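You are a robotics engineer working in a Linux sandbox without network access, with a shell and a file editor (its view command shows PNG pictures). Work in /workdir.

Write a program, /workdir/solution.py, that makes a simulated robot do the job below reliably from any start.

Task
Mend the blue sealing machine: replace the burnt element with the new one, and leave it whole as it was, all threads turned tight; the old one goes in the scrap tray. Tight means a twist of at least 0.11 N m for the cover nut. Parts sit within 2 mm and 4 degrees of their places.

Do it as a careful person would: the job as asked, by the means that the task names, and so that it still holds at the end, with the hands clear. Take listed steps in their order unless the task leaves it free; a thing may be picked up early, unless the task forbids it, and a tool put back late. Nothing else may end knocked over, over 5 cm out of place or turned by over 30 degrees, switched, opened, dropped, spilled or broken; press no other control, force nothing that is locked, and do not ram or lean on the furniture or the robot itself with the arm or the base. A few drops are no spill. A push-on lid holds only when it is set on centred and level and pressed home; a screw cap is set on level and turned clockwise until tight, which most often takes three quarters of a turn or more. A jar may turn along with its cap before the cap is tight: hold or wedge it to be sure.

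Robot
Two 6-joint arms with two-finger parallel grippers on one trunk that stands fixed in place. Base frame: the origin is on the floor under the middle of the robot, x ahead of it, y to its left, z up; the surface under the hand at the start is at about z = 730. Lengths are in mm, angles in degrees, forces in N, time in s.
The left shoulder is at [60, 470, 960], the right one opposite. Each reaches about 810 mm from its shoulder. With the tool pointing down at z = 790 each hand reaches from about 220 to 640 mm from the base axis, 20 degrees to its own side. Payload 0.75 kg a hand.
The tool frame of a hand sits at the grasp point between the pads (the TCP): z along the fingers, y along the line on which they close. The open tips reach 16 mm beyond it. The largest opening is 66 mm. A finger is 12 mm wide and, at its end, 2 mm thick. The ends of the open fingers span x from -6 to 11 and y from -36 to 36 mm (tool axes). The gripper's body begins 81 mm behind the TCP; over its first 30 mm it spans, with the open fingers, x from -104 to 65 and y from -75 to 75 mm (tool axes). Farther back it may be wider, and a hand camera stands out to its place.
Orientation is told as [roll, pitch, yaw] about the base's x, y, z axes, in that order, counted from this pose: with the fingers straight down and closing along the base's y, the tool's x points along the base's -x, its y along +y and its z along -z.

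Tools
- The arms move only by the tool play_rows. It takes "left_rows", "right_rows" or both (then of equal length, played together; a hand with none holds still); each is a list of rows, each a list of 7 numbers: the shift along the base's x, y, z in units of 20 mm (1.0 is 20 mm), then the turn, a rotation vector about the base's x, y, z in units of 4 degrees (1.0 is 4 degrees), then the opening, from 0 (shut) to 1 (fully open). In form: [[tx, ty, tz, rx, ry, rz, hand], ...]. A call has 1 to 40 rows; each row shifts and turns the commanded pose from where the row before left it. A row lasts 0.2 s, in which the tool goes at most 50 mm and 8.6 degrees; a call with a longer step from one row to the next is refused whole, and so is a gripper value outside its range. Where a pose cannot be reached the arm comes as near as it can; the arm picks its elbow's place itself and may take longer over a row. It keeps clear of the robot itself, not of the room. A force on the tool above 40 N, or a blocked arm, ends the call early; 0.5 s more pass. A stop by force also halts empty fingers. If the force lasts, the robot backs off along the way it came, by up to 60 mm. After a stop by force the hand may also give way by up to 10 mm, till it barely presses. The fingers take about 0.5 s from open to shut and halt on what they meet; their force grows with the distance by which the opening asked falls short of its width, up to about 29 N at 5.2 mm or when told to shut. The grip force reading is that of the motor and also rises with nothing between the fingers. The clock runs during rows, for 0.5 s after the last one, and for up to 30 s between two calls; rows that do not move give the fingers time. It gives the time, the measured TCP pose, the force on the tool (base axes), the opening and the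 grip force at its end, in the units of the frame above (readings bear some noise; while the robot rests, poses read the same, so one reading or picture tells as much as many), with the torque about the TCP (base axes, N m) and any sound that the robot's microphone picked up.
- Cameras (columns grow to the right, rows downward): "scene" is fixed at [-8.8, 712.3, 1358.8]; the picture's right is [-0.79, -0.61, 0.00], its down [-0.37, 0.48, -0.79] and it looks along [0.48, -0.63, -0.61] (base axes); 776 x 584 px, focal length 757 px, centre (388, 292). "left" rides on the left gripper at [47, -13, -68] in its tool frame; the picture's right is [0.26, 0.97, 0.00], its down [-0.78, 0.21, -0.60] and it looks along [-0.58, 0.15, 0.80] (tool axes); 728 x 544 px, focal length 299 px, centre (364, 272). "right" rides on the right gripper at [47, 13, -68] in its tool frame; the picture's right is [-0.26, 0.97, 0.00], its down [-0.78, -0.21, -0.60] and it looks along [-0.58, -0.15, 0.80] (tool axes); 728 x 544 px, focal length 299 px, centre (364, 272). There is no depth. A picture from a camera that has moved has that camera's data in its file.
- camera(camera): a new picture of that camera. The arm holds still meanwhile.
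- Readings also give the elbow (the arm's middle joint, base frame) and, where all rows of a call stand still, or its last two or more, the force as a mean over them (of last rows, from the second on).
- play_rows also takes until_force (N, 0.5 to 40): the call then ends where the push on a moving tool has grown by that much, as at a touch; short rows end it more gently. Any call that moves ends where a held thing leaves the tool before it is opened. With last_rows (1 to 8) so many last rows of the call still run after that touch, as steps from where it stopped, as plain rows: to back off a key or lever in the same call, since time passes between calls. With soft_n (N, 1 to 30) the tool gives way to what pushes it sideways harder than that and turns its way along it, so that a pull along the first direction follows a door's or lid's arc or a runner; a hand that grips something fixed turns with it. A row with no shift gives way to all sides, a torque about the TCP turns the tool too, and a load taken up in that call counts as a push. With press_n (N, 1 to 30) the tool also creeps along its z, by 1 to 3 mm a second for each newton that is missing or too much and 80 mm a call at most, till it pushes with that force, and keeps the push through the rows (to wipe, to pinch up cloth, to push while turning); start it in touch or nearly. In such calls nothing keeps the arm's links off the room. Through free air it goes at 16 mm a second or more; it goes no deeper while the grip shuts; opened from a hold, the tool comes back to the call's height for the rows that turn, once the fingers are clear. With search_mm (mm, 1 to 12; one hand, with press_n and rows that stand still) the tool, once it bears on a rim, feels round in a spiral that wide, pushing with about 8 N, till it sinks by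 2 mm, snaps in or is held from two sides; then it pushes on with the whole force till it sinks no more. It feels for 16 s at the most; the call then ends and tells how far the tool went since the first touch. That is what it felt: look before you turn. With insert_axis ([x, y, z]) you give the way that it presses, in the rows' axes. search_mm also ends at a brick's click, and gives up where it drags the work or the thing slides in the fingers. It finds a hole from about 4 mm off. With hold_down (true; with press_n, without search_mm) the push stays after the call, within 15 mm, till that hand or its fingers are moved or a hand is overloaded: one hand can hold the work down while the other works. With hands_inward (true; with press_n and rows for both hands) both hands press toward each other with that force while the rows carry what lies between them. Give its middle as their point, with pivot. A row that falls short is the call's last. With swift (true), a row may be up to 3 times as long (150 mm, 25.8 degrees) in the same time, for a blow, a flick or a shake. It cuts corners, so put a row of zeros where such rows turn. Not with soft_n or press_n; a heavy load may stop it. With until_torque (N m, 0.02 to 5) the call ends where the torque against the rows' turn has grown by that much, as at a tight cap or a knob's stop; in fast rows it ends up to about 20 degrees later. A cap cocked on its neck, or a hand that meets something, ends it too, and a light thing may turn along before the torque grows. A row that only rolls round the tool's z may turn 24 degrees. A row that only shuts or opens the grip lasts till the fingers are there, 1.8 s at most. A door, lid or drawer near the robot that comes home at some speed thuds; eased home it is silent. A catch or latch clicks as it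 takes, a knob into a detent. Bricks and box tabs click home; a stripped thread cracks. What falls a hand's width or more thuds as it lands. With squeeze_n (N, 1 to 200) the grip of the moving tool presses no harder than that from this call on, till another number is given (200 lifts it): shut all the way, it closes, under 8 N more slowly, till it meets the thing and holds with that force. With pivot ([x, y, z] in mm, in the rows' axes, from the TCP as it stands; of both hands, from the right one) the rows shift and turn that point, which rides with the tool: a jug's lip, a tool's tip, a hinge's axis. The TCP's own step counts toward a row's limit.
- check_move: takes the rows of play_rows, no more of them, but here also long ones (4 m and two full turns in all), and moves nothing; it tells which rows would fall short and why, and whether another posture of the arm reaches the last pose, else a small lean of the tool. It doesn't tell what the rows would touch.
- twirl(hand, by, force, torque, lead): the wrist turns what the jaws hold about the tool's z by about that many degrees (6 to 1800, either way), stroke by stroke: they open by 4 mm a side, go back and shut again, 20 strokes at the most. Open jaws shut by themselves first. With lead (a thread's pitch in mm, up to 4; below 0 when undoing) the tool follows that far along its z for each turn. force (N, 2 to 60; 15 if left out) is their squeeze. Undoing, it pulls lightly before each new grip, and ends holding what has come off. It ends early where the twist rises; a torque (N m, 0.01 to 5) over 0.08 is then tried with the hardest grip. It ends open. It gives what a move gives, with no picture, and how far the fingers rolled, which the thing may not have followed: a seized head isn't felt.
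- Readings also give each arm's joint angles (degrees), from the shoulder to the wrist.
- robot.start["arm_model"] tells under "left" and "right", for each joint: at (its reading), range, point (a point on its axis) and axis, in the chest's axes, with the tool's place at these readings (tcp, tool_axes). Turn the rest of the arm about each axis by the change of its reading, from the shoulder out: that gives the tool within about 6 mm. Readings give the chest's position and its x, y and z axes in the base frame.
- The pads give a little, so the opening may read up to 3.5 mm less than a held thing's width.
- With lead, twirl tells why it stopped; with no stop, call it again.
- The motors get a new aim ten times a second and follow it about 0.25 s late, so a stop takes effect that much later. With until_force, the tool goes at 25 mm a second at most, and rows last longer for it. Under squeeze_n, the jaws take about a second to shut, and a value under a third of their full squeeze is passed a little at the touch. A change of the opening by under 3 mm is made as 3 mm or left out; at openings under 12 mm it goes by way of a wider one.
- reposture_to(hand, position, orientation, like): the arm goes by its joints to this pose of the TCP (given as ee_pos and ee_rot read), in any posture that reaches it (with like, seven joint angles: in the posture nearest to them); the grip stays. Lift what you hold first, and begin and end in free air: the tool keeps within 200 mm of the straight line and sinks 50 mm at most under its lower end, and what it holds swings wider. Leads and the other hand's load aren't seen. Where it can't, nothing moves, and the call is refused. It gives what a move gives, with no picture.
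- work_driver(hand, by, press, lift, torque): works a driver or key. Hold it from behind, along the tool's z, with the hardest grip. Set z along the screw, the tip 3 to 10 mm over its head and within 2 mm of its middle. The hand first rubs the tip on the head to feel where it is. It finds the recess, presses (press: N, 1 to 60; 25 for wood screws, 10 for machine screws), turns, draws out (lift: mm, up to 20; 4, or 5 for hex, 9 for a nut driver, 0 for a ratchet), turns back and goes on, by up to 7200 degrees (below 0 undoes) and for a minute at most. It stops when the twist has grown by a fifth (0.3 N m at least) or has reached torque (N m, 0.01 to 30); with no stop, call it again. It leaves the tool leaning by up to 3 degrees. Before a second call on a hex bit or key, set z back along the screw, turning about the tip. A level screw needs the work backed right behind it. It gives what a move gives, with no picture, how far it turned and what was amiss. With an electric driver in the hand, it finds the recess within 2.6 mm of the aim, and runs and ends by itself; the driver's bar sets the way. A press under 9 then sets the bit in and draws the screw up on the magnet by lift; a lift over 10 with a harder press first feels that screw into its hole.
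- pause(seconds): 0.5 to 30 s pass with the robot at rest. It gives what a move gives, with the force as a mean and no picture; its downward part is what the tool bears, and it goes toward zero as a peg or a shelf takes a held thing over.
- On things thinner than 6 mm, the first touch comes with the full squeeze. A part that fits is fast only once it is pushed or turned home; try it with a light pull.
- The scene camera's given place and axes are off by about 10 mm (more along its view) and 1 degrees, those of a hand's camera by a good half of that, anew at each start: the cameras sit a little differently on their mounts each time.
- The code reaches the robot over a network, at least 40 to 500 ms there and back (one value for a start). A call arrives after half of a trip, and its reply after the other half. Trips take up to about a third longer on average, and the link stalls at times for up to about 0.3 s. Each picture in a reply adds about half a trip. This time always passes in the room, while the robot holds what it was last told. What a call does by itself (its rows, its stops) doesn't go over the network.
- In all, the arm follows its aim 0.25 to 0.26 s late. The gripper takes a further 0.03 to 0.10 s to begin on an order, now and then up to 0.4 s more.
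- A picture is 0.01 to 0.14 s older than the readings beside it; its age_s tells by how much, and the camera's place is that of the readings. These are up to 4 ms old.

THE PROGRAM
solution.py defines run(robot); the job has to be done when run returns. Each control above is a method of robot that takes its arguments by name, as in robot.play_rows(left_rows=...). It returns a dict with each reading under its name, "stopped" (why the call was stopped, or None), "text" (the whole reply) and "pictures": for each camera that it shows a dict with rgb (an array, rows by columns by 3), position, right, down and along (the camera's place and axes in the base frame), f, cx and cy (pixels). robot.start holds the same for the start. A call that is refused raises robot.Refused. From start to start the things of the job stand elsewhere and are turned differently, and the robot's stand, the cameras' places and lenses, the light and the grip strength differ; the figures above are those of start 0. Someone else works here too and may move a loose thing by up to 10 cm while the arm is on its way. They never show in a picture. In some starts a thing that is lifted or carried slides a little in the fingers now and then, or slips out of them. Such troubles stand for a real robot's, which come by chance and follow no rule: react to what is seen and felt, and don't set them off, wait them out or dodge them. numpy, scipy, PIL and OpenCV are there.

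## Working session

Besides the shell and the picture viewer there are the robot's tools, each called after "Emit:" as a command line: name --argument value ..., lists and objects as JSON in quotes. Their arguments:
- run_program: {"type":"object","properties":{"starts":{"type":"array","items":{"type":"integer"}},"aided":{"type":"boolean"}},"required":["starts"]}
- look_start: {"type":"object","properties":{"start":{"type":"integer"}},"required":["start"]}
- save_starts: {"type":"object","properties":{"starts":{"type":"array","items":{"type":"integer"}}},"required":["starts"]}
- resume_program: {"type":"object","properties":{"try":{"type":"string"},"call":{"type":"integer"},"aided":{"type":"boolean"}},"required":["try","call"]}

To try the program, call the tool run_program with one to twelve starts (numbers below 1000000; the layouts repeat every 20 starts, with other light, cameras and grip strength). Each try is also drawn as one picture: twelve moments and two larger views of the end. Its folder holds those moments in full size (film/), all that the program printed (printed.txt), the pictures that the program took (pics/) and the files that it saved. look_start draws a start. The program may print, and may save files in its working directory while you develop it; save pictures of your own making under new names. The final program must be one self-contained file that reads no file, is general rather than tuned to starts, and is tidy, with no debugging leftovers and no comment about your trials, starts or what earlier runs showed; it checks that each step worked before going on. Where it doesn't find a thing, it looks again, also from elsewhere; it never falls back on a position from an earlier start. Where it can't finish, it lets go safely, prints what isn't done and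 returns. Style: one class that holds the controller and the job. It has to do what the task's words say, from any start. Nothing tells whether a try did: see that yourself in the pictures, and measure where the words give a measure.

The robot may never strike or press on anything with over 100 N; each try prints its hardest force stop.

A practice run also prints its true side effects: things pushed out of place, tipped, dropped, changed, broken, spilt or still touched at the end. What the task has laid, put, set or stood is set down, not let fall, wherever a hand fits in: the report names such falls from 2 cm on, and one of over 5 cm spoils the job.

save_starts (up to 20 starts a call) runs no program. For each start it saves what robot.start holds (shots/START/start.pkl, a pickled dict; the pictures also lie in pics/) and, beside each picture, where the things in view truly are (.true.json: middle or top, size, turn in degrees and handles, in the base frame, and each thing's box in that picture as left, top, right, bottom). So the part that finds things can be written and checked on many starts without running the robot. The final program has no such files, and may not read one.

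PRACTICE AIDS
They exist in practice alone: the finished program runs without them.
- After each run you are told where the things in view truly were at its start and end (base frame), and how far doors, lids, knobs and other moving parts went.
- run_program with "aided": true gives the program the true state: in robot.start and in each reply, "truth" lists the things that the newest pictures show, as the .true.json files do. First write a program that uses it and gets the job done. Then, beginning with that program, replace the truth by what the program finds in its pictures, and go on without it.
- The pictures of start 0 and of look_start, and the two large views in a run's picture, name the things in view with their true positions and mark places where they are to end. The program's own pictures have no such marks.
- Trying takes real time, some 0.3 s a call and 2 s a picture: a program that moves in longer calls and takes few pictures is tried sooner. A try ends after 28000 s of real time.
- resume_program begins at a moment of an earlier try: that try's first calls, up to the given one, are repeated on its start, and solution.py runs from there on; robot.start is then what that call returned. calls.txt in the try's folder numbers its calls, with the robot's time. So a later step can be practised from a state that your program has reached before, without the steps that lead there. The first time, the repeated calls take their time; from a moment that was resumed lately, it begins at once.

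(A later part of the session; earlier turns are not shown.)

Emit:
resume_program --try "013_start7" --call 356 --aided true

```text
start 7: the program ran to its end; ended at 1032 s after 215 calls; force stops 0; side effects: none; picture: runs/024_start7/film.png
truly, at the start (base frame, mm): new element middle [315.0, -50.0, 756.0], turned -90.0 degrees; non-stick cover middle [430.0, -160.0, 803.0], turned -90.0 degrees; terminal cap middle [430.0, -72.0, 815.0], turned -90.0 degrees; terminal cap middle [430.0, -248.0, 815.0], turned -90.0 degrees; cover nut middle [402.0, -118.0, 807.0], turned -90.0 degrees; cover nut middle [458.0, -202.0, 807.0], turned -90.0 degrees; burnt element middle [430.0, -160.0, 805.0], turned -90.0 degrees; scrap tray top [310.0, -330.0, 744.0], turned -90.0 degrees; sealing machine arm middle [430.0, -412.0, 843.0], turned to 178.0 degrees (shut 0.0, open 178.0); blue sealing machine middle [426.0, -160.0, 794.0], turned -90.0 degrees; sealer repair work board middle [355.0, -180.0, 742.0], turned -90.0 degrees; scrap tray middle [310.0, -330.0, 751.0], turned -90.0 degrees; sealer repair leaflet middle [673.0, -128.0, 863.0], turned -95.0 degrees
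truly, at the end (base frame, mm): new element middle [426.0, -161.0, 805.0], turned -88.0 degrees; non-stick cover middle [425.0, -161.0, 803.0], turned -88.0 degrees; terminal cap middle [423.0, -72.0, 815.0], turned -88.0 degrees; terminal cap middle [429.0, -248.0, 815.0], turned -88.0 degrees; cover nut middle [396.0, -119.0, 808.0], turned -81.0 degrees; cover nut middle [277.0, -170.0, 748.0], turned 98.0 degrees; burnt element middle [310.0, -330.0, 746.0], turned -90.0 degrees; scrap tray top [310.0, -330.0, 744.0], turned -90.0 degrees; blue sealing machine middle [421.0, -160.0, 794.0], turned -88.0 degrees; sealer repair work board middle [355.0, -180.0, 742.0], turned -90.0 degrees; scrap tray middle [310.0, -330.0, 751.0], turned -90.0 degrees; sealer repair leaflet middle [673.0, -128.0, 863.0], turned -95.0 degrees; sealing machine arm middle [435.0, -413.0, 843.0], turned to 178.0 degrees (shut 0.0, open 178.0); kitchen scale tare button middle [514.0, 445.0, 779.0], slid to -0.0 (shut 0.0, open 2.0); marker pen middle [510.0, 630.0, 769.0], turned -172.0 degrees; kitchen scale middle [600.0, 500.0, 769.0], turned -90.0 degrees
truly, parts that move: sealing machine arm turns from 0 (shut) to 178 (open) degrees: 178 at the start, 178 to 178 on the way, 178 at the end; kitchen scale tare button slides from 0 (shut) to 2 (open) mm: -0 at the start, -0 to -0 on the way, -0 at the end
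```

```bash
cd /workdir; grep -vE "^      \." runs/024_start7/log.txt | cut -c1-200
```

```text
== step fit_new
look 69 [358] board:0.00[-0.53 -0.09  0.03] sealer:0.88[ 0.94 -0.15  0.03] new:0.94[ 0.36 -0.11  0.22 -0.02] len=431
look 70 [360] board:0.00[-0.46 -0.47  0.08] sealer:0.00[0. 0. 0.] new:1.00[-0.17 -0.21 -0.32  0.07] len=238
look 71 [364] board:0.00[-0.1  -0.65  0.09] sealer:0.00[0. 0. 0.] new:0.94[-0.1  -0.02 -0.07  0.14] len=249
look 72 [368] board:0.00[-0.12 -0.89  0.05] sealer:0.00[0. 0. 0.] new:0.90[-0.36 -0.11 -0.08  0.07] len=244
look 73 [371] board:0.00[-0. -0.  0.] sealer:0.00[0. 0. 0.] new:0.82[-0.48 -0.19  0.   -0.14  0.02  0.36] len=124
look 74 [373] board:0.00[-0.68  0.16  0.  ] sealer:0.98[-1.07  0.13 -0.16] new:0.66[ 0.33 -0.02  1.03  1.11 -0.   -0.32] len=266
   touch [-0.32  0.09  7.79  0.14 -0.04  0.02]
   down [-0.79 -0.31 -0.48  0.32 -0.26  0.06]
[[426.0, -161.0, 805.0, -88.0, 0]] [[422.0, -160.0, 794.0, -88.0, 0]]
look 75 [383] board:0.00[-0.13  0.18  0.11] sealer:0.94[-0.02  0.55  0.12] new:0.61[-0.42 -0.11 -0.04 -0.45 -0.17] len=484
[[426.0, -161.0, 805.0, -88.0, 0]] [[422.0, -160.0, 794.0, -88.0, 0]]
== checkpoint fit_new 383 713.5
== step fit_cap_cap0
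look 76 [385] board:0.00[-0.51  0.01  0.27] sealer:0.81[ 0.57 -0.33 -0.08] cap 0:0.98[ 0.07  0.34 -0.  ] len=281
look 77 [387] board:0.00[-1.    0.1   0.54] sealer:0.67[ 2.64 -1.56 -0.72] cap 0:0.94[-0.25 -0.09  0.05] len=155
look 78 [391] board:0.00[0.01 0.05 0.06] sealer:0.35[-1.02  0.39 -0.02] cap 0:0.82[-0.04 -0.12  0.03] len=133
look 79 [395] board:0.00[ 0.2  -0.01  0.06] sealer:0.06[-0.17  0.15  0.01] cap 0:0.90[-0.16  0.02  0.01] len=53
look 80 [398] board:0.00[-0.18  0.   -0.  ] sealer:0.15[-0.3  -0.1  -0.04] cap 0:0.74[-0.33 -0.14  0.45] len=64
look 81 [400] board:0.00[-0.37 -0.08 -0.19] sealer:0.79[-2.5   1.67  0.72] cap 0:0.53[ 0.14  0.   -0.22] len=419
   touch [-0.45  0.11  1.73 -0.27  0.1   0.13]
   [404] heard: snap
   down [-0.19 -0.09  0.62 -0.18 -0.09 -0.19]
[[425.0, -72.0, 815.0, -88.0, 0], [354.0, -136.0, 748.0, 1.0, 0]] [[422.0, -160.0, 794.0, -88.0, 0]]
   press 14 [-0.27 -0.2   0.67  0.01  0.21 -0.47]
   press 20 [-0.29 -0.18  0.56  0.52  0.71 -0.86]
   press 24 [-0.22 -0.17  0.41  0.81  0.91 -1.16]
look 82 [411] board:0.00[-0.71  0.14  0.08] sealer:0.94[-0.38  0.26 -0.  ] cap 0:0.67[-0.02  0.05 -0.54] len=291
[[425.0, -72.0, 815.0, -89.0, 0], [354.0, -136.0, 748.0, 1.0, 0]] [[422.0, -160.0, 794.0, -88.0, 0]]
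== checkpoint fit_cap_cap0 411 752.7
== step fit_cap_cap1
look 83 [414] board:0.00[-0.69 -0.1   0.2 ] sealer:0.81[-0.1  -0.23 -0.05] cap 1:0.98[0.19 0.25 0.  ] len=277
look 84 [416] board:0.00[-0.97  0.16  0.56] sealer:0.52[ 2.74 -0.16 -0.5 ] cap 1:0.94[ 0.16 -0.07  0.12] len=121
look 85 [420] board:0.00[-0.02  0.09  0.06] sealer:0.27[-0.76 -0.01 -0.16] cap 1:0.81[-0.13 -0.2   0.03] len=110
look 86 [423] board:0.00[ 0.22 -0.04  0.06] sealer:0.00[0. 0. 0.] cap 1:0.75[-0.27  0.07  0.01] len=45
look 87 [426] board:0.00[-0.25  0.   -0.01] sealer:0.10[-0.36 -0.01 -0.02] cap 1:0.80[-0.   -0.02  0.13] len=52
look 88 [428] board:0.00[0.16 0.36 0.15] sealer:0.77[-2.93  0.87  0.49] cap 1:0.97[-0.26  0.03  0.48] len=256
   touch [ -0.48  -0.17   4.69   0.09  -0.13 -89.83]
   [431] heard: snap
   down [  0.04   0.27   1.48   0.32  -0.23 -89.96]
[[425.0, -72.0, 815.0, -89.0, 0], [429.0, -248.0, 815.0, -88.0, 0]] [[422.0, -160.0, 794.0, -88.0, 0]]
   press 14 [ -0.05   0.3    1.49   0.39  -0.15 -90.16]
   press 20 [  0.07   0.33   1.5    0.47  -0.07 -90.26]
   press 24 [  0.06   0.33   1.39   0.45  -0.07 -90.66]
look 89 [438] board:0.00[-0.23 -0.01  0.14] sealer:0.80[-0.22 -0.74  0.11] cap 1:0.89[-0.04  0.37  1.25] len=238
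[[425.0, -72.0, 815.0, -89.0, 0], [429.0, -248.0, 815.0, -88.0, 0]] [[422.0, -160.0, 794.0, -88.0, 0]]
== checkpoint fit_cap_cap1 438 794.8
== step fit_cover
look 90 [441] board:0.00[-0.7  -0.25 -0.49] sealer:0.93[ 0.92 -0.    0.09] len=436
look 91 [444] board:0.00[ 0.03 -0.06 -0.39] sealer:0.00[0. 0. 0.] cover:0.96[ 0.06 -0.14  0.    0.05] len=244
look 92 [446] board:0.00[-0.59  0.08  0.65] sealer:0.00[0. 0. 0.] cover:0.85[ 0.21  0.24 -0.04  0.01] len=232
look 93 [449] board:0.00[-0.5   0.11  0.66] sealer:0.00[0. 0. 0.] cover:0.82[-0.17 -0.08 -0.03 -0.09] len=230
look 94 [451] board:0.00[-0.1   0.15  0.64] sealer:0.00[0. 0. 0.] cover:0.76[ 0.13 -0.09 -0.01 -0.  ] len=217
look 95 [454] board:0.00[-0.  0.  0.] sealer:0.00[0. 0. 0.] cover:0.72[ 0.21  0.18  0.25 -0.52  0.26 -0.17] len=206
look 96 [456] board:0.00[-0.3  -0.23  0.14] sealer:0.13[-0.74  1.33  0.17] cover:0.84[-0.23 -0.3  -0.29  0.49  0.15 -1.09] len=217
   touch [ 0.82  1.65 14.28  0.11 -0.37  0.  ]
   nudge [ 0.88  1.7  14.22  0.42 -0.17 -0.  ]
   nudge [ 0.91  1.68 14.21  0.41 -0.26 -0.1 ]
   nudge [ 0.83  1.49 14.18  0.21 -0.36 -0.1 ]
   nudge [ 0.69  1.41 14.19  0.21 -0.27  0.  ]
   nudge [-1.3  -1.38  9.91 -0.2   0.52 -0.11]
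   down [-1.41 -1.73 -0.1  -0.03  0.29 -0.08]
[[426.0, -161.0, 803.0, -88.0, 0]] [[422.0, -160.0, 794.0, -88.0, 0]]
look 97 [472] board:0.00[-0.06 -0.07  0.06] sealer:0.66[-0.29  0.24 -0.1 ] cover:1.00[-1.04 -1.24 -0.38  0.15  0.02  0.18] len=458
[[426.0, -161.0, 803.0, -88.0, 0]] [[422.0, -160.0, 794.0, -88.0, 0]]
== checkpoint fit_cover 472 865.0
== step fit_nut_nut0
look 98 [474] board:0.00[-0.09 -0.22  0.13] sealer:0.74[-0.04 -0.45 -0.49] nut 0:0.88[-2.    0.76  0.03] len=226
look 99 [476] board:0.00[ 0.43 -0.06  0.18] sealer:0.05[-1.09  0.    0.28] nut 0:0.89[-0.25 -0.18  0.09] len=129
look 100 [479] board:0.00[0.55 0.02 0.05] sealer:0.00[0. 0. 0.] nut 0:0.89[ 0.12 -0.15  0.03] len=79
look 101 [482] board:0.00[1.27 0.01 0.16] sealer:0.00[0. 0. 0.] nut 0:0.78[-0.75  0.33  0.08] len=76
look 102 [485] board:0.00[0. 0. 0.] sealer:0.00[0. 0. 0.] nut 0:0.83[ 0.27  0.02 -0.52] len=59
look 103 [487] board:0.00[0.36 0.12 0.12] sealer:0.71[-0.17  0.    0.46] nut 0:0.86[ 0.12 -0.03 -0.15] len=238
   touch [ 2.74 -1.38 12.12 -0.15 -0.12 -0.12]
   nudge [ 3.47 -0.4  12.31  0.14 -0.31 -0.42]
   nudge [ 2.11  0.65 12.32  0.54 -0.52 -0.13]
   nudge [-1.16  0.66 10.43  0.06 -0.14  0.76]
   nudge [-0.96  0.11  7.84 -0.17  0.07  0.06]
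   down [-0.94  0.25  6.65 -0.08  0.08 -0.25]
[[397.0, -119.0, 813.0, 32.0, 0], [277.0, -170.0, 748.0, 98.0, 0]] [[422.0, -160.0, 794.0, -88.0, 0]]
look 104 [500] board:0.00[ 0.68 -0.18 -0.18] sealer:0.67[-0.58 -0.15 -0.14] nut 0:0.68[0.25] len=205
[[397.0, -119.0, 813.0, 32.0, 0], [277.0, -170.0, 748.0, 98.0, 0]] [[422.0, -160.0, 794.0, -88.0, 0]]
== checkpoint fit_nut_nut0 500 906.1
== step down_nut0
look 105 [512] board:0.00[ 0.6  -0.14 -0.18] sealer:0.73[-0.3  -0.01 -0.02] nut 0:0.65[-0.85] len=199
   rise 6.395870743226297 [[397.0, -119.0, 813.0, 63.0, 0], [277.0, -170.0, 748.0, 98.0, 0]] [[422.0, -160.0, 794.0, -88.0, 0]]
look 106 [524] board:0.00[ 0.3  -0.13 -0.2 ] sealer:0.68[-0.53 -0.03  0.3 ] nut 0:0.65[-0.98] len=203
   rise 5.419232154711963 [[396.0, -119.0, 812.0, 98.0, 0], [277.0, -170.0, 748.0, 98.0, 0]] [[421.0, -160.0, 794.0, -88.0, 0]]
look 107 [536] board:0.00[ 0.49 -0.14 -0.21] sealer:0.69[-0.17  0.11 -0.02] nut 0:0.64[-0.69] len=200
   rise 4.725961091025205 [[396.0, -119.0, 811.0, 130.0, 0], [277.0, -170.0, 748.0, 98.0, 0]] [[421.0, -160.0, 794.0, -88.0, 0]]
look 108 [547] board:0.00[ 0.34 -0.19 -0.1 ] sealer:0.67[-0.25 -0.21  0.07] nut 0:0.60[-0.82] len=203
   rise 3.9024688222795376 [[396.0, -119.0, 810.0, 165.0, 0], [277.0, -170.0, 748.0, 98.0, 0]] [[421.0, -160.0, 794.0, -88.0, 0]]
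look 109 [559] board:0.00[ 0.42 -0.06 -0.18] sealer:0.72[0.51 0.24 0.12] nut 0:0.58[-1.26] len=205
   rise 2.641647285720339 [[396.0, -119.0, 809.0, -129.0, 0], [277.0, -170.0, 748.0, 98.0, 0]] [[421.0, -160.0, 794.0, -88.0, 0]]
look 110 [571] board:0.00[ 0.33 -0.06 -0.16] sealer:0.72[ 0.17 -0.11 -0.03] nut 0:0.54[-0.88] len=198
   rise 1.7651467269429872 [[396.0, -119.0, 808.0, -81.0, 0], [277.0, -170.0, 748.0, 98.0, 0]] [[421.0, -160.0, 794.0, -88.0, 0]]
== checkpoint down_nut0 571 1031.7
```

```bash
cd /workdir; ls; ls dev; wc -l dev/*.py; cat dev/build.sh
```

```text
__pycache__
dev
pics
runs
shots
solution.py
start0
ba.py
ba1.py
base0.py
build.sh
crop.py
debug.py
fingerfit.py
job.py
kin.py
lk.py
m1.py
m2.py
m3.py
m4.py
model.py
mont.py
old
tools.py
vis.py
zoom.py
   15 dev/ba.py
   39 dev/ba1.py
   21 dev/base0.py
    9 dev/crop.py
  111 dev/debug.py
   63 dev/fingerfit.py
  561 dev/job.py
   23 dev/kin.py
   37 dev/lk.py
   18 dev/m1.py
    3 dev/m2.py
   27 dev/m3.py
   27 dev/m4.py
  117 dev/model.py
    9 dev/mont.py
   65 dev/tools.py
  280 dev/vis.py
   27 dev/zoom.py
 1452 total
#!/bin/bash
# build.sh main.py : solution.py = library + debug wrapper + main
cd /workdir; cat dev/vis.py dev/model.py dev/job.py dev/debug.py $1 > solution.py; python3 -m py_compile solution.py
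```

```bash
cd /workdir; cat dev/job.py
```

```text
class Mender:
    """Replaces the sealer's element with one arm, guided by that arm's hand camera.

    Poses form a tree: each body has a pose in its carrier, which is the board, the sealer or the tool.
    """

    def __init__(self, robot):
        self.robot = robot
        self.now = dict(robot.start)
        self.opening = 66.0
        self.offsets = np.zeros(6)
        self.gains = np.ones(3, np.float32)
        self.level = np.eye(4)
        self.poses = {"board": np.eye(4), "sealer": np.eye(4)}
        self.carriers = {"sealer": "board", "camera": "tool", **dict.fromkeys(FINGERS, "tool")}
        for name in (*NUTS, *CAPS, "cover", "old"):
            self.poses[name], self.carriers[name] = HOMES[name], "sealer"

    # ---- where things are ----

    def layout(self, steps=None):
        """The poses of the tool and of all bodies in the board's frame, each after its trial step."""
        steps = steps or {}
        local = {name: pose @ nudge(steps[name]) if name in steps else pose for name, pose in self.poses.items()}
        tool = self.forward(self.angles + self.offsets + steps.get("joints", 0))[0]
        placed = {"board": np.eye(4), "tool": inverse(local["board"]) @ tool}
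        for name, carrier in self.carriers.items():
            placed[name] = placed[carrier] @ local[name]
        return placed

    def where(self, name):
        return self.layout()[name]

    def attach(self, name, carrier, pose=None):
        pose = self.where(name) if pose is None else pose
        self.poses[name], self.carriers[name] = inverse(self.where(carrier)) @ pose, carrier

    def bodies(self):
        return [name for name in self.carriers if name != "camera"]

    def holding(self):
        return next((name for name in HOMES if self.carriers.get(name) == "tool"), None)

    def over(self, point, yaw=0.0):
        """The tool pointing down at a point of the sealer's frame."""
        return self.where("sealer") @ upright(point, yaw)

    # ---- the arm ----

    def use_hand(self, hand):
        self.hand, self.spin = hand, 1 if hand == "left" else -1
        model = self.robot.start["arm_model"][hand]
        chest = np.array(self.robot.start["chest position"])
        self.rest = np.array(model["at"])[JOINTS]
        self.pivots = np.array(model["point"])[JOINTS] + chest
        self.axes = unit(np.array(model["axis"])[JOINTS])
        self.home = frame(model["tcp"] + chest, Rotation.from_matrix(np.array(model["tool_axes"]).T).as_matrix())
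        mount = Rotation.from_euler("ZYX", (90 - 14.85 * self.spin, 0, -36.62), degrees=True)
        self.poses["camera"] = frame((47.5, -12.5 * self.spin, -68), mount.as_matrix())
        self.read()
        self.aim, self.lag = self.angles + SAG, STILL

    def forward(self, angles):
        """The tool's pose in the base frame at these joint angles, and the joints' axes and pivots."""
        pose, axes, pivots = np.eye(4), [], []
        for axis, pivot, rotation in zip(self.axes, self.pivots, turn(self.axes * (angles - self.rest)[:, None])):
            axes.append(pose[:3, :3] @ axis)
            pivots.append(apply(pose, pivot))
            pose = pose @ frame(pivot - rotation @ pivot, rotation)
        return pose @ self.home, np.array(axes), np.array(pivots)

    def jacobian(self, angles):
        pose, axes, pivots = self.forward(angles)
        return np.vstack([np.radians(np.cross(axes, pose[:3, 3] - pivots).T), axes.T])

    def solve(self, pose, angles):
        for _ in range(60):
            change = np.linalg.solve(self.jacobian(angles), gap(self.forward(angles)[0], pose))
            angles = angles + change * min(1, 15 / max(np.abs(change).max(), 1e-9))
            if np.abs(change).max() < 1e-4:
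                return angles
        raise RuntimeError("a pose is out of reach")

    def angles_for(self, pose, near):
        """The joint readings at which the tool truly has this pose on the board."""
        angles = self.solve(self.poses["board"] @ pose, near + self.offsets) - self.offsets
        return angles - WRIST * 360 * np.round(angles[5] / 360)

    def radius(self, places):
        """Level distance of places on the board from the shoulder."""
        return np.linalg.norm(places[..., :2] - apply(inverse(self.poses["board"]), self.pivots[0])[:2], axis=-1)

    def within_reach(self, pose):
        shoulder = apply(inverse(self.poses["board"]), self.pivots[0])
        radius = self.radius(pose[:3, 3])
        return frame((pose[:3, 3] - shoulder) * (1, 1, 0) * (np.clip(radius, *REACH) / radius - 1)) @ pose

    def sense(self, reading):
        return self.now[f"{self.hand}_{reading}"]

    def read(self):
        axes = Rotation.from_euler("xyz", self.sense("ee_rot"), degrees=True).as_matrix() @ DOWN
        self.angles = self.solve(frame(self.sense("ee_pos"), axes), np.array(self.sense("joint angles"))[JOINTS])
        for finger, side in FINGERS.items():
            self.poses[finger] = frame((0, side * self.sense("width") / 2, 0))

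    def steer(self, aims, rest=2, **options):
        """Commands these joint angles, a row each; tells why the robot stopped, if it did."""
        poses = [self.forward(aim)[0] for aim in [self.aim, *aims]]
        steps = [gap(a, b) for a, b in zip(poses, poses[1:])] + [STILL] * rest
        rows = [[*(step / (20, 20, 20, 4, 4, 4)).tolist(), self.opening / 66] for step in steps]
        bias, self.aim = self.aim - self.angles - self.lag, [self.aim, *aims][-1]
        for first in range(0, len(rows), 40):
            self.now.update(self.robot.play_rows(**{self.hand + "_rows": rows[first:first + 40]}, **options))
            self.read()
            if self.now["stopped"]:
                self.aim, bias = self.angles, SAG
                break
        self.lag = np.clip(self.aim - self.angles - bias, -FRICTION, FRICTION)
        return self.now["stopped"]

    def follow(self, path, **options):
        """Drives the joints along a path, leading each one by its dead band."""
        bias, lag, aims = self.aim - self.angles - self.lag, self.lag, []
        for last, angles in zip([self.angles, *path], path):
            change = angles - last
            lag = lag + (np.sign(change) * FRICTION - lag) * np.minimum(np.abs(change) / 0.06, 1)
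            aims.append(angles + bias + lag)
        stopped = self.steer(aims, **options)
        if not stopped:
            self.lag = np.clip(lag + path[-1] - self.angles, -FRICTION, FRICTION)
        return stopped

    def path_through(self, poses, pace):
        """Joint angles for straight moves of the tool through poses, at most about pace mm a row."""
        path, start = [self.angles], self.where("tool")
        for pose in poses:
            first = end = path[-1]
            for share in (0.25, 0.5, 0.75, 1.0):
                end = self.angles_for(between(start, pose, share), end)
            if abs(end[5]) > 172:
                end[5] = np.sign(end[5]) * 172
            step = gap(start, pose)
            swing = abs(end[0] - first[0]) + abs(end[5] - first[5]) + np.linalg.norm(step[3:5])
            count = int(np.ceil(1.4 * max(np.linalg.norm(step[:3]) / pace, swing / 6.5, 0.1)))
            for t in np.arange(1, count + 1) / count:
                share = t - np.sin(2 * np.pi * t) / (4 * np.pi)
                angles = self.angles_for(between(start, pose, share), path[-1])
                path.append(np.r_[angles[:5], first[5] + share * (end[5] - first[5])])
            start = pose
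        return path[1:]

    def move(self, *poses, pace=25.0):
        """A move through free air."""
        stopped = self.follow(self.path_through(poses, pace))
        self.aim = self.angles + SAG + np.clip(self.aim - self.angles - SAG, -FRICTION - 0.2, FRICTION + 0.2)
        if stopped:
            raise RuntimeError(f"a move was stopped: {stopped}")

    def reach(self, pose, pace=3.0, **options):
        """A move that may meet something: the soft joints then press by what is left of the way."""
        return self.follow(self.path_through([pose], pace), **options)

    def press(self, force):
        """Leads the joints so that the tool pushes down with about this force; 0 lets it rest."""
        lead = self.jacobian(self.angles)[2] * -force * np.degrees(1) ** 2 / 1000 / STIFFNESS
        return self.steer([self.angles + SAG + lead])

    def roll(self, by, pace=22.0, **options):
        """Turns the wrist alone; above 0 is anticlockwise from above."""
        count = int(np.ceil(abs(by) / pace))
        return self.steer([self.aim + WRIST * self.spin * by * (k + 1) / count for k in range(count)], **options)

    def settle(self, pose, within=0.6, height=1.0, tries=6):
        for _ in range(tries):
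            miss = gap(self.where("tool"), pose)
            if np.linalg.norm(miss[:2]) < within and abs(miss[2]) < height and np.abs(miss[3:]).max() < within:
                return
            self.move(pose)

    def travel(self, pose, opening=None):
        """Goes up, across above everything on the board, and down to a pose."""
        start = self.where("tool")
        if np.linalg.norm(gap(start, pose) * (1, 1, 0, 1, 1, 1)) < 12 and opening is None:
            return self.move(pose)
        up, across = (raised(end, max(TRAVEL_Z - end[2, 3], 0)) for end in (start, pose))
        if opening is not None and opening != self.opening:
            if start[2, 3] < TRAVEL_Z - 15:
                self.move(up)
            self.opening = opening
        self.move(up, across, pose)

    def grip(self, opening, squeeze=None):
        self.opening = opening
        self.steer([], rest=3, **({"squeeze_n": squeeze} if squeeze else {}))

    def clearance(self, pose, opening, but):
        """The least distance between the hand at a pose and the bodies round it."""
        finger = finger_points() + (0, opening / 2, 0)
        points, layout = apply(pose, np.vstack([PALM, finger, finger * (1, -1, 1)])), self.layout()
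        return min((apply(inverse(layout[name]), points) @ shape["planes"][:, :3].T + shape["planes"][:, 3]).max(1).min()
                   for name in self.bodies() if name != but and self.carriers[name] != "tool"
                   for shape in SHAPES[kind(name)] if shape["hides"])

    # ---- seeing ----

    def picture(self, camera=None):
        camera = camera or self.hand
        return self.as_view(self.robot.camera(camera=camera)["pictures"][camera])

    def as_view(self, picture):
        axes = Rotation.from_matrix(np.array([picture[key] for key in ("right", "down", "along")]).T).as_matrix()
        rgb = picture["rgb"].astype(np.float32) * self.gains
        return {"rgb": rgb, "soft": cv2.GaussianBlur(rgb, (0, 0), 1.2), "pose": frame(picture["position"], axes),
                "f": picture["f"], "centre": np.array([picture["cx"], picture["cy"]]) - 0.5,
                "size": np.array(rgb.shape[1::-1])}

    def owner(self, name, doubts):
        """The doubted pose that a body's outline tells about, if any."""
        if name in doubts:
            return name
        if name in FINGERS:
            return "camera" if "camera" in doubts else None
        return "sealer" if self.carriers[name] == "sealer" and "sealer" in doubts else None

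    def shapes(self, name, wanted):
        """A body's shapes; those whose outlines are not wanted, or are covered, only hide others."""
        mounted = {part for part, carrier in self.carriers.items() if carrier == "sealer"}
        if name != "sealer" and name not in mounted:
            mounted = set()
        return [shape if wanted and not mounted.intersection(shape["under"]) else {**shape, "colour": None}
                for shape in SHAPES[kind(name)]]

    def fit_view(self, view, doubts, covariance=None, reaches=(6, 4, 3)):
        """Steps for the doubted poses that fit a hand picture, their covariance, and the share of outline found."""
        names = self.bodies()
        owners = [self.owner(name, doubts) for name in names]
        bodies = [self.shapes(name, owner) for name, owner in zip(names, owners)]

        def poses(x, which=names):
            layout = self.layout(dict(zip(doubts, x.reshape(-1, 6))))
            back = inverse(layout["camera"])
            return [back @ layout[name] for name in which]

        start = np.zeros((len(doubts), 6))
        for index, name in enumerate(doubts):
            if name in names:
                placed = poses(start)
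                scene = [(shape, pose) for body, pose in zip(bodies, placed) for shape in body]
                own = [(shape, pose) for body, pose, owner in zip(bodies, placed, owners) if owner == name
                       for shape in body if shape["colour"]]
                start[index] = best_step(view, own, scene, placed[names.index(name)], doubts[name])
        if covariance is None:
            covariance = np.diag(np.maximum(np.ravel(list(doubts.values())), 1e-3) ** 2)
        x, covariance, lengths = fit(view, bodies, poses, start.ravel(), covariance, reaches)
        shares = {}
        for name in doubts:
            expected, found = lengths[[owner == name for owner in owners]].sum(0)
            shares[name] = found / max(expected, 120 if name == "sealer" else 12)
        self.debug(view, doubts, bodies, poses(x), x, covariance, shares, lengths)
        return dict(zip(doubts, x.reshape(-1, 6))), covariance, shares

    def debug(self, *arguments):
        pass

    def look(self, name="sealer", doubt=None, view=None):
        """Corrects the poses of the sealer and of one body from a hand picture; tells whether that body shows."""
        doubts = {"board": LEVEL, "sealer": SLID}
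        if name != "sealer" or doubt:
            doubts[name] = doubt or (HELD if self.carriers[name] == "tool" else LOOSE)[kind(name)]
        self.poses["board"] = self.level
        steps, _, shares = self.fit_view(view or self.picture(), doubts)
        self.shown = {body for body, share in shares.items() if share > 0.45}
        for body in self.shown | ({"board"} if self.shown else set()):
            self.poses[body] = self.poses[body] @ nudge(steps[body])
        return name in self.shown

    def spacing(self, places, but):
        """Level distance of places from the nearest of the other things."""
        layout, points = self.layout(), np.dstack([places, np.zeros(places.shape[:2])])
        return np.min([(np.abs(apply(inverse(layout[name]), points)[..., :2]) - FOOTPRINTS[kind(name)]).max(-1)
                       for name in self.bodies() if name not in but and self.carriers[name] != "tool"], axis=0)

    def match(self, view, marks, places, height, yaws):
        layout = self.layout()
        screens = [(shape, inverse(layout["camera"]) @ layout[finger]) for finger in FINGERS for shape in SHAPES[finger]]
        return match_marks(view, layout["camera"], marks, places, height, yaws, screens)

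    def spot(self, name, view, centre, radius):
        """The best match of a loose thing round a place, as its score and its pose."""
        places = grid_around(centre, radius, 2.0 if name in ELEMENTS or kind(name) in ("nut", "cap") else 3.0)
        yaws = [0] if kind(name) in ("nut", "cap") else np.arange(-90, 90, 2)
        if name == "sealer":
            yaws = yaw_of(self.where(name)) + np.arange(-44, 45, 2)
        riders = [other for other in self.carriers if name == "sealer" and self.carriers[other] == name]
        vacant = self.spacing(places, (name, "tray", *riders)) > 0 if name != "sealer" else 1
        best = (0.0, None)
        for height in (0, 14) if name == "new" else (0,):
            scores = self.match(view, MARKS[kind(name)], places, height, yaws) * vacant
            k, i, j = np.unravel_index(np.argmax(scores), scores.shape)
            if scores[k, i, j] > best[0]:
                best = (scores[k, i, j], flat((*places[i, j], height), yaws[k]))
        self.debug_spot(name, view, best)
        return best

    def debug_spot(self, *arguments):
        pass

    def view_from(self, place, height):
        """A picture with open fingers from above a place on the board."""
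        self.travel(self.within_reach(upright((place[0] + 10, place[1], height), yaw_of(self.where("sealer")))), 66.0)
        return self.picture()

    def lookouts(self):
        return apply(self.where("sealer"), [(x, y, 0) for x, y in LOOKOUTS])

    def locate(self, name):
        """Finds a loose thing: first where it was, then all over the board."""
        if name in self.carriers:
            pose = self.where(name)
            if self.look(name, view=self.view_from(pose[:3, 3], TRAVEL_Z if name != "tray" else 190)):
                return
        places = [self.where(name)[:3, 3]] if name in self.carriers else []
        for place in [*places, *self.lookouts()]:
            view = self.view_from(place, 220)
            score, pose = self.spot(name, view, self.where("tool")[:3, 3], 260)
            if score > 0.5:
                view = self.view_from(pose[:3, 3], 190 if name in ("sealer", "tray") else TRAVEL_Z)
                score, pose = self.spot(name, view, pose[:3, 3], 60)
            if score > 0.6:
                self.attach(name, "board", pose)
                if self.look(name, view=view):
                    return
        raise RuntimeError(f"the {name} was not found")

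    def find_room(self, name):
        """A bare place on the board where a part can be set down and taken up again."""
        half, yaw = np.array(FOOTPRINTS[kind(name)]), yaw_of(self.where("sealer"))
        x, y = half + (10, 10) if name == "cover" else (22, 26)
        marks = [("wood", dots(np.linspace(-x, x, 9), np.linspace(-y, y, 13), 0))]
        lookouts = self.lookouts()[1 if name == "cover" else 0:]
        for lookout in lookouts[self.radius(lookouts) < REACH[1]]:
            view = self.view_from(lookout, 220)
            self.look(view=view)
            places = grid_around(lookout, 150, 3.0)
            good = self.match(view, marks, places, 0, [yaw])[0] > 0.93
            good &= (self.radius(places) > REACH[0]) & (self.radius(places) < REACH[1])
            room = np.min([self.spacing(places + apply(flat((0, 0, 0), yaw), corner)[:2], [name])
                           for corner in rim(*half, 0)], axis=0)
            good &= room > 20
            nearest = np.argsort(np.linalg.norm(places[good] - lookout[:2], axis=1))
            for place in places[good][nearest]:
                pose = flat((*place, 0), yaw)
                if self.clearance(self.grasps(name, pose)[0], GRIPS[kind(name)][2], name) > 8:
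                    return pose
        raise RuntimeError(f"there is no room for the {name}")

    def sight_sealer(self, view, centre, radius):
        """A rough pose of the whole sealer in the base frame, or None."""
        places, yaws = grid_around(centre, radius, 4.0), np.arange(0, 360, 3)
        scores = match_marks(view, view["pose"], MARKS["whole sealer"], places, BOARD_Z, yaws)
        k, i, j = np.unravel_index(np.argmax(scores), scores.shape)
        return scores[k, i, j], flat((*places[i, j], BOARD_Z), yaws[k])

    def calibrate(self):
        """Finds the sealer, and learns the joints' offsets and the camera's mount from several looks at it."""
        score, self.poses["board"] = self.sight_sealer(self.picture("scene"), (400, 0), 400)
        hand, idle = ("left", "right") if self.poses["board"][1, 3] > 0 else ("right", "left")
        self.use_hand(idle)
        self.move(inverse(self.poses["board"]) @ upright((330, 470 * self.spin, 1040)))
        self.use_hand(hand)
        self.move(upright((0, 0, 210), 0 if abs(yaw_of(self.poses["board"])) < 90 else 180))
        view = self.picture()
        score, self.poses["board"] = self.sight_sealer(view, self.poses["board"][:3, 3], 100)
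        tool = inverse(self.poses["camera"])
        fingers = [(SHAPES[finger][0], tool @ self.poses[finger]) for finger in FINGERS]
        step = best_step(view, fingers, [], tool, (4, 4, 8, 0, 0, 0))
        self.poses["camera"] = nudge(-step) @ self.poses["camera"]
        doubts = {"joints": (1.5, 1.5, 1.5, 3, 3, 3), "camera": (4, 4, 6, 0.4, 0.4, 0.4),
                  "board": (25, 25, 5, 0.3, 0.3, 5), "cover": (0.7, 0.7, 0, 0, 0, 0.4), "sealer": STILL}
        covariance = np.diag(np.maximum(np.ravel(list(doubts.values())), 1e-3) ** 2)
        reaches = (30, 24, 16, 10, 6, 4, 3)
        for stand in (None, (0, 0, 150, 0, 66), (0, -20, 150, 80, 30), (-10, 0, 150, 170, 50), (0, 40, 140, -90, 20),
                      (-50, 110, 160, -40, 66), (-50, -90, 160, 20, 40), (0, 0, 130, 0, 66)):
            if stand:
                before, self.opening = self.angles, stand[4]
                self.move(upright(stand[:3], stand[3]))
                covariance[:6, :6] += np.eye(6) * (0.02 + 0.006 * np.abs(self.angles - before)[:5].max()) ** 2
                view, reaches = self.picture(), (16, 10, 6, 4, 3, 3)
            steps, covariance, shares = self.fit_view(view, doubts, covariance, reaches)
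            self.offsets = self.offsets + steps.pop("joints")
            for name, step in steps.items():
                self.poses[name] = self.poses[name] @ nudge(step)
            if not stand:
                beside = apply(inverse(self.where("camera")), dots((-70, -60, 80, 90), range(-60, 160, 10), 0))
                wood = np.median(pixels_at(view["soft"], project(view, beside)[None])[0], axis=0)
                self.gains = (WOOD / wood / np.mean(WOOD / wood)).astype(np.float32)
        self.level = self.poses["board"]

    # ---- handling parts ----

    def grasps(self, name, pose):
        """The tool poses that grip a part lying at this pose, the handiest first."""
        point = GRIPS[kind(name)][0]
        if kind(name) in ("nut", "cap"):
            yaw = yaw_of(self.where("sealer"))
            return [upright(apply(pose, point), yaw + extra) for extra in (0, -90, 90, -45, 45, 180)]
        return [flat(pose[:3, 3], yaw_of(pose) + extra) @ upright(point, -90) for extra in (0, 180)]

    def best_grasp(self, name, pose):
        """Which grasp to use: the first that has room and keeps the wrist off its stops."""
        def merit(grasp):
            wrist = self.angles_for(grasp, self.angles * (1 - WRIST))[5]
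            return min(self.clearance(grasp, GRIPS[kind(name)][2], name), 2.5) - 100 * (abs(wrist) > 165)
        return int(np.argmax([merit(grasp) for grasp in self.grasps(name, pose)]))

    def pick(self, name):
        _, width, opening = GRIPS[kind(name)]
        mounted = self.carriers[name] == "sealer"
        self.locate("sealer" if mounted else name)
        which = self.best_grasp(name, self.where(name))

        def grasp():
            return self.grasps(name, self.where(name))[which]

        self.travel(raised(grasp(), 25), opening)
        for height in (14, 0):
            if not self.look("sealer" if mounted else name):
                raise RuntimeError(f"the {name} is not where it was")
            self.settle(raised(grasp(), height), within=0.8 if height else 1.2, tries=3)
        self.look("sealer" if mounted else name)
        pose = self.where(name)
        self.grip(0, 200)
        if not width - 3.5 < self.sense("width") < width + 1.5:
            raise RuntimeError(f"the fingers missed the {name}")
        tool = self.where("tool")
        self.attach(name, "tool", flat(pose[:3, 3], yaw_of(tool) + (0 if kind(name) in ("nut", "cap") else 90)))
        self.poses[name][1, 3] = 0
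        self.move(*(raised(tool, height) for height in (4, 9, 16)), pace=3)
        self.check_hold()

    def check_hold(self):
        name = self.holding()
        if name and self.sense("width") < GRIPS[kind(name)][1] - 4:
            self.attach(name, "board", flat(self.where(name)[:3, 3] * (1, 1, 0), yaw_of(self.where(name))))
            raise RuntimeError(f"the {name} slipped out of the fingers")

    def carrying(self, name, pose):
        """The tool pose that brings the held part to a pose."""
        return pose @ inverse(self.poses[name])

    def put(self, name, pose):
        tool = self.carrying(name, pose)
        tool = raised(tool, max(pose[2, 3] + TIP - tool[2, 3], 0))
        self.travel(raised(tool, 10))
        self.settle(raised(tool, 6), within=2, height=1.5, tries=2)
        self.check_hold()
        self.reach(raised(tool, -2))
        if gap(tool, self.where("tool"))[2] > 4:
            raise RuntimeError(f"something is in the way of the {name}")
        self.release(name, "board", pose)

    def release(self, name, carrier, pose):
        self.press(0)
        self.grip(GRIPS[kind(name)][2])
        self.attach(name, carrier, pose)
        self.move(raised(self.where("tool"), 22), pace=8)

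    def park(self, name):
        room = self.find_room(name)
        self.pick(name)
        self.put(name, room)
        self.look(name)

    def scrap(self):
        self.locate("tray")
        self.pick("old")
        self.put("old", self.where("tray") @ frame((0, 0, 4)))
        self.locate("old")

    def seat_pose(self, name, height, shift=(0, 0)):
        """The tool pose that holds a part over its place on the sealer, its underside at a height."""
        yaw = -90 if name == "cap 1" else 0
        return self.carrying(name, self.where("sealer") @ flat((*(HOMES[name][:2, 3] + shift), height), yaw))

    def on_sealer(self, name):
        return inverse(self.where("sealer")) @ self.where(name)

    def insert(self, name):
        """Sets the held part on its pins: a light touch, then nudges until they slip into its holes."""
        entry, seat = SEATS[kind(name)]

        def height():
            return self.on_sealer(name)[2, 3]

        self.travel(self.seat_pose(name, entry + 12))
        for attempt in range(10):
            self.check_hold()
            self.look(name)
            shift = apply(flat((0, 0, 0), 137.5 * attempt), (0.7 * np.sqrt(attempt), 0, 0))[:2]
            self.settle(self.seat_pose(name, entry + 3, shift), within=1.5, height=2.5, tries=3)
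            self.reach(self.seat_pose(name, entry - 4, shift), pace=2)
            log("   touch", gap(HOMES[name], self.on_sealer(name)))
            for _ in range(6):
                if height() < entry - 3.2:
                    self.reach(self.seat_pose(name, seat - 1.5, self.on_sealer(name)[:2, 3] - HOMES[name][:2, 3]), pace=2)
                    log("   down", gap(HOMES[name], self.on_sealer(name)))
                    if height() < seat + 2:
                        return
                else:
                    self.reach(self.seat_pose(name, height() - 1.2, shift), pace=2)
                    log("   nudge", gap(HOMES[name], self.on_sealer(name)))
            self.press(0)
            self.move(raised(self.where("tool"), entry + 9 - height()), pace=3)
        raise RuntimeError(f"the {name} does not go on")

    # ---- the nuts ----

    def nut_rise(self, name):
        return self.poses[name][2, 3] - PLATE

    def nut_grasp(self, name, wrist=None):
        """The tool on a nut's axis, its tips clear of the ridge, at a wrist angle or square to the sealer."""
        pose = self.over((*HOMES[name][:2, 3], max(RIDGE_TOP + 1.3, self.poses[name][2, 3] + 6) + TIP))
        if wrist is None:
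            return pose
        return pose @ flat((0, 0, 0), self.spin * (self.angles_for(pose, self.angles * (1 - WRIST))[5] - wrist))

    def check_nut(self, name):
        """Looks at a nut between the open fingers, and so at how high it stands."""
        self.roll(self.spin * (self.angles_for(self.nut_grasp(name), self.angles)[5] - self.angles[5]))
        self.look(name, (0, 0, 1, 0, 0, 0))

    def stroke(self, name, way, squeeze, press):
        start = -165 * way * self.spin
        self.roll(self.spin * (start - self.angles[5]))
        self.settle(self.nut_grasp(name, start), tries=4)
        self.grip(0, squeeze)
        self.press(press)
        self.roll(330 * way)
        self.press(0)
        self.grip(30)

    def unscrew(self, name):
        self.locate("sealer")
        self.travel(raised(self.nut_grasp(name), 15), 34.0)
        self.look()
        self.settle(raised(self.nut_grasp(name), -4), tries=4)
        self.grip(0, 200)
        self.roll(60, pace=6)
        self.grip(26)
        self.move(self.nut_grasp(name))
        self.grip(30)
        for count in range(1, 11):
            self.stroke(name, 1, 8, 5)
            self.check_nut(name)
            if count >= 7 and self.nut_rise(name) > THREAD - 1:
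                return
        raise RuntimeError(f"the {name} does not come loose")
```

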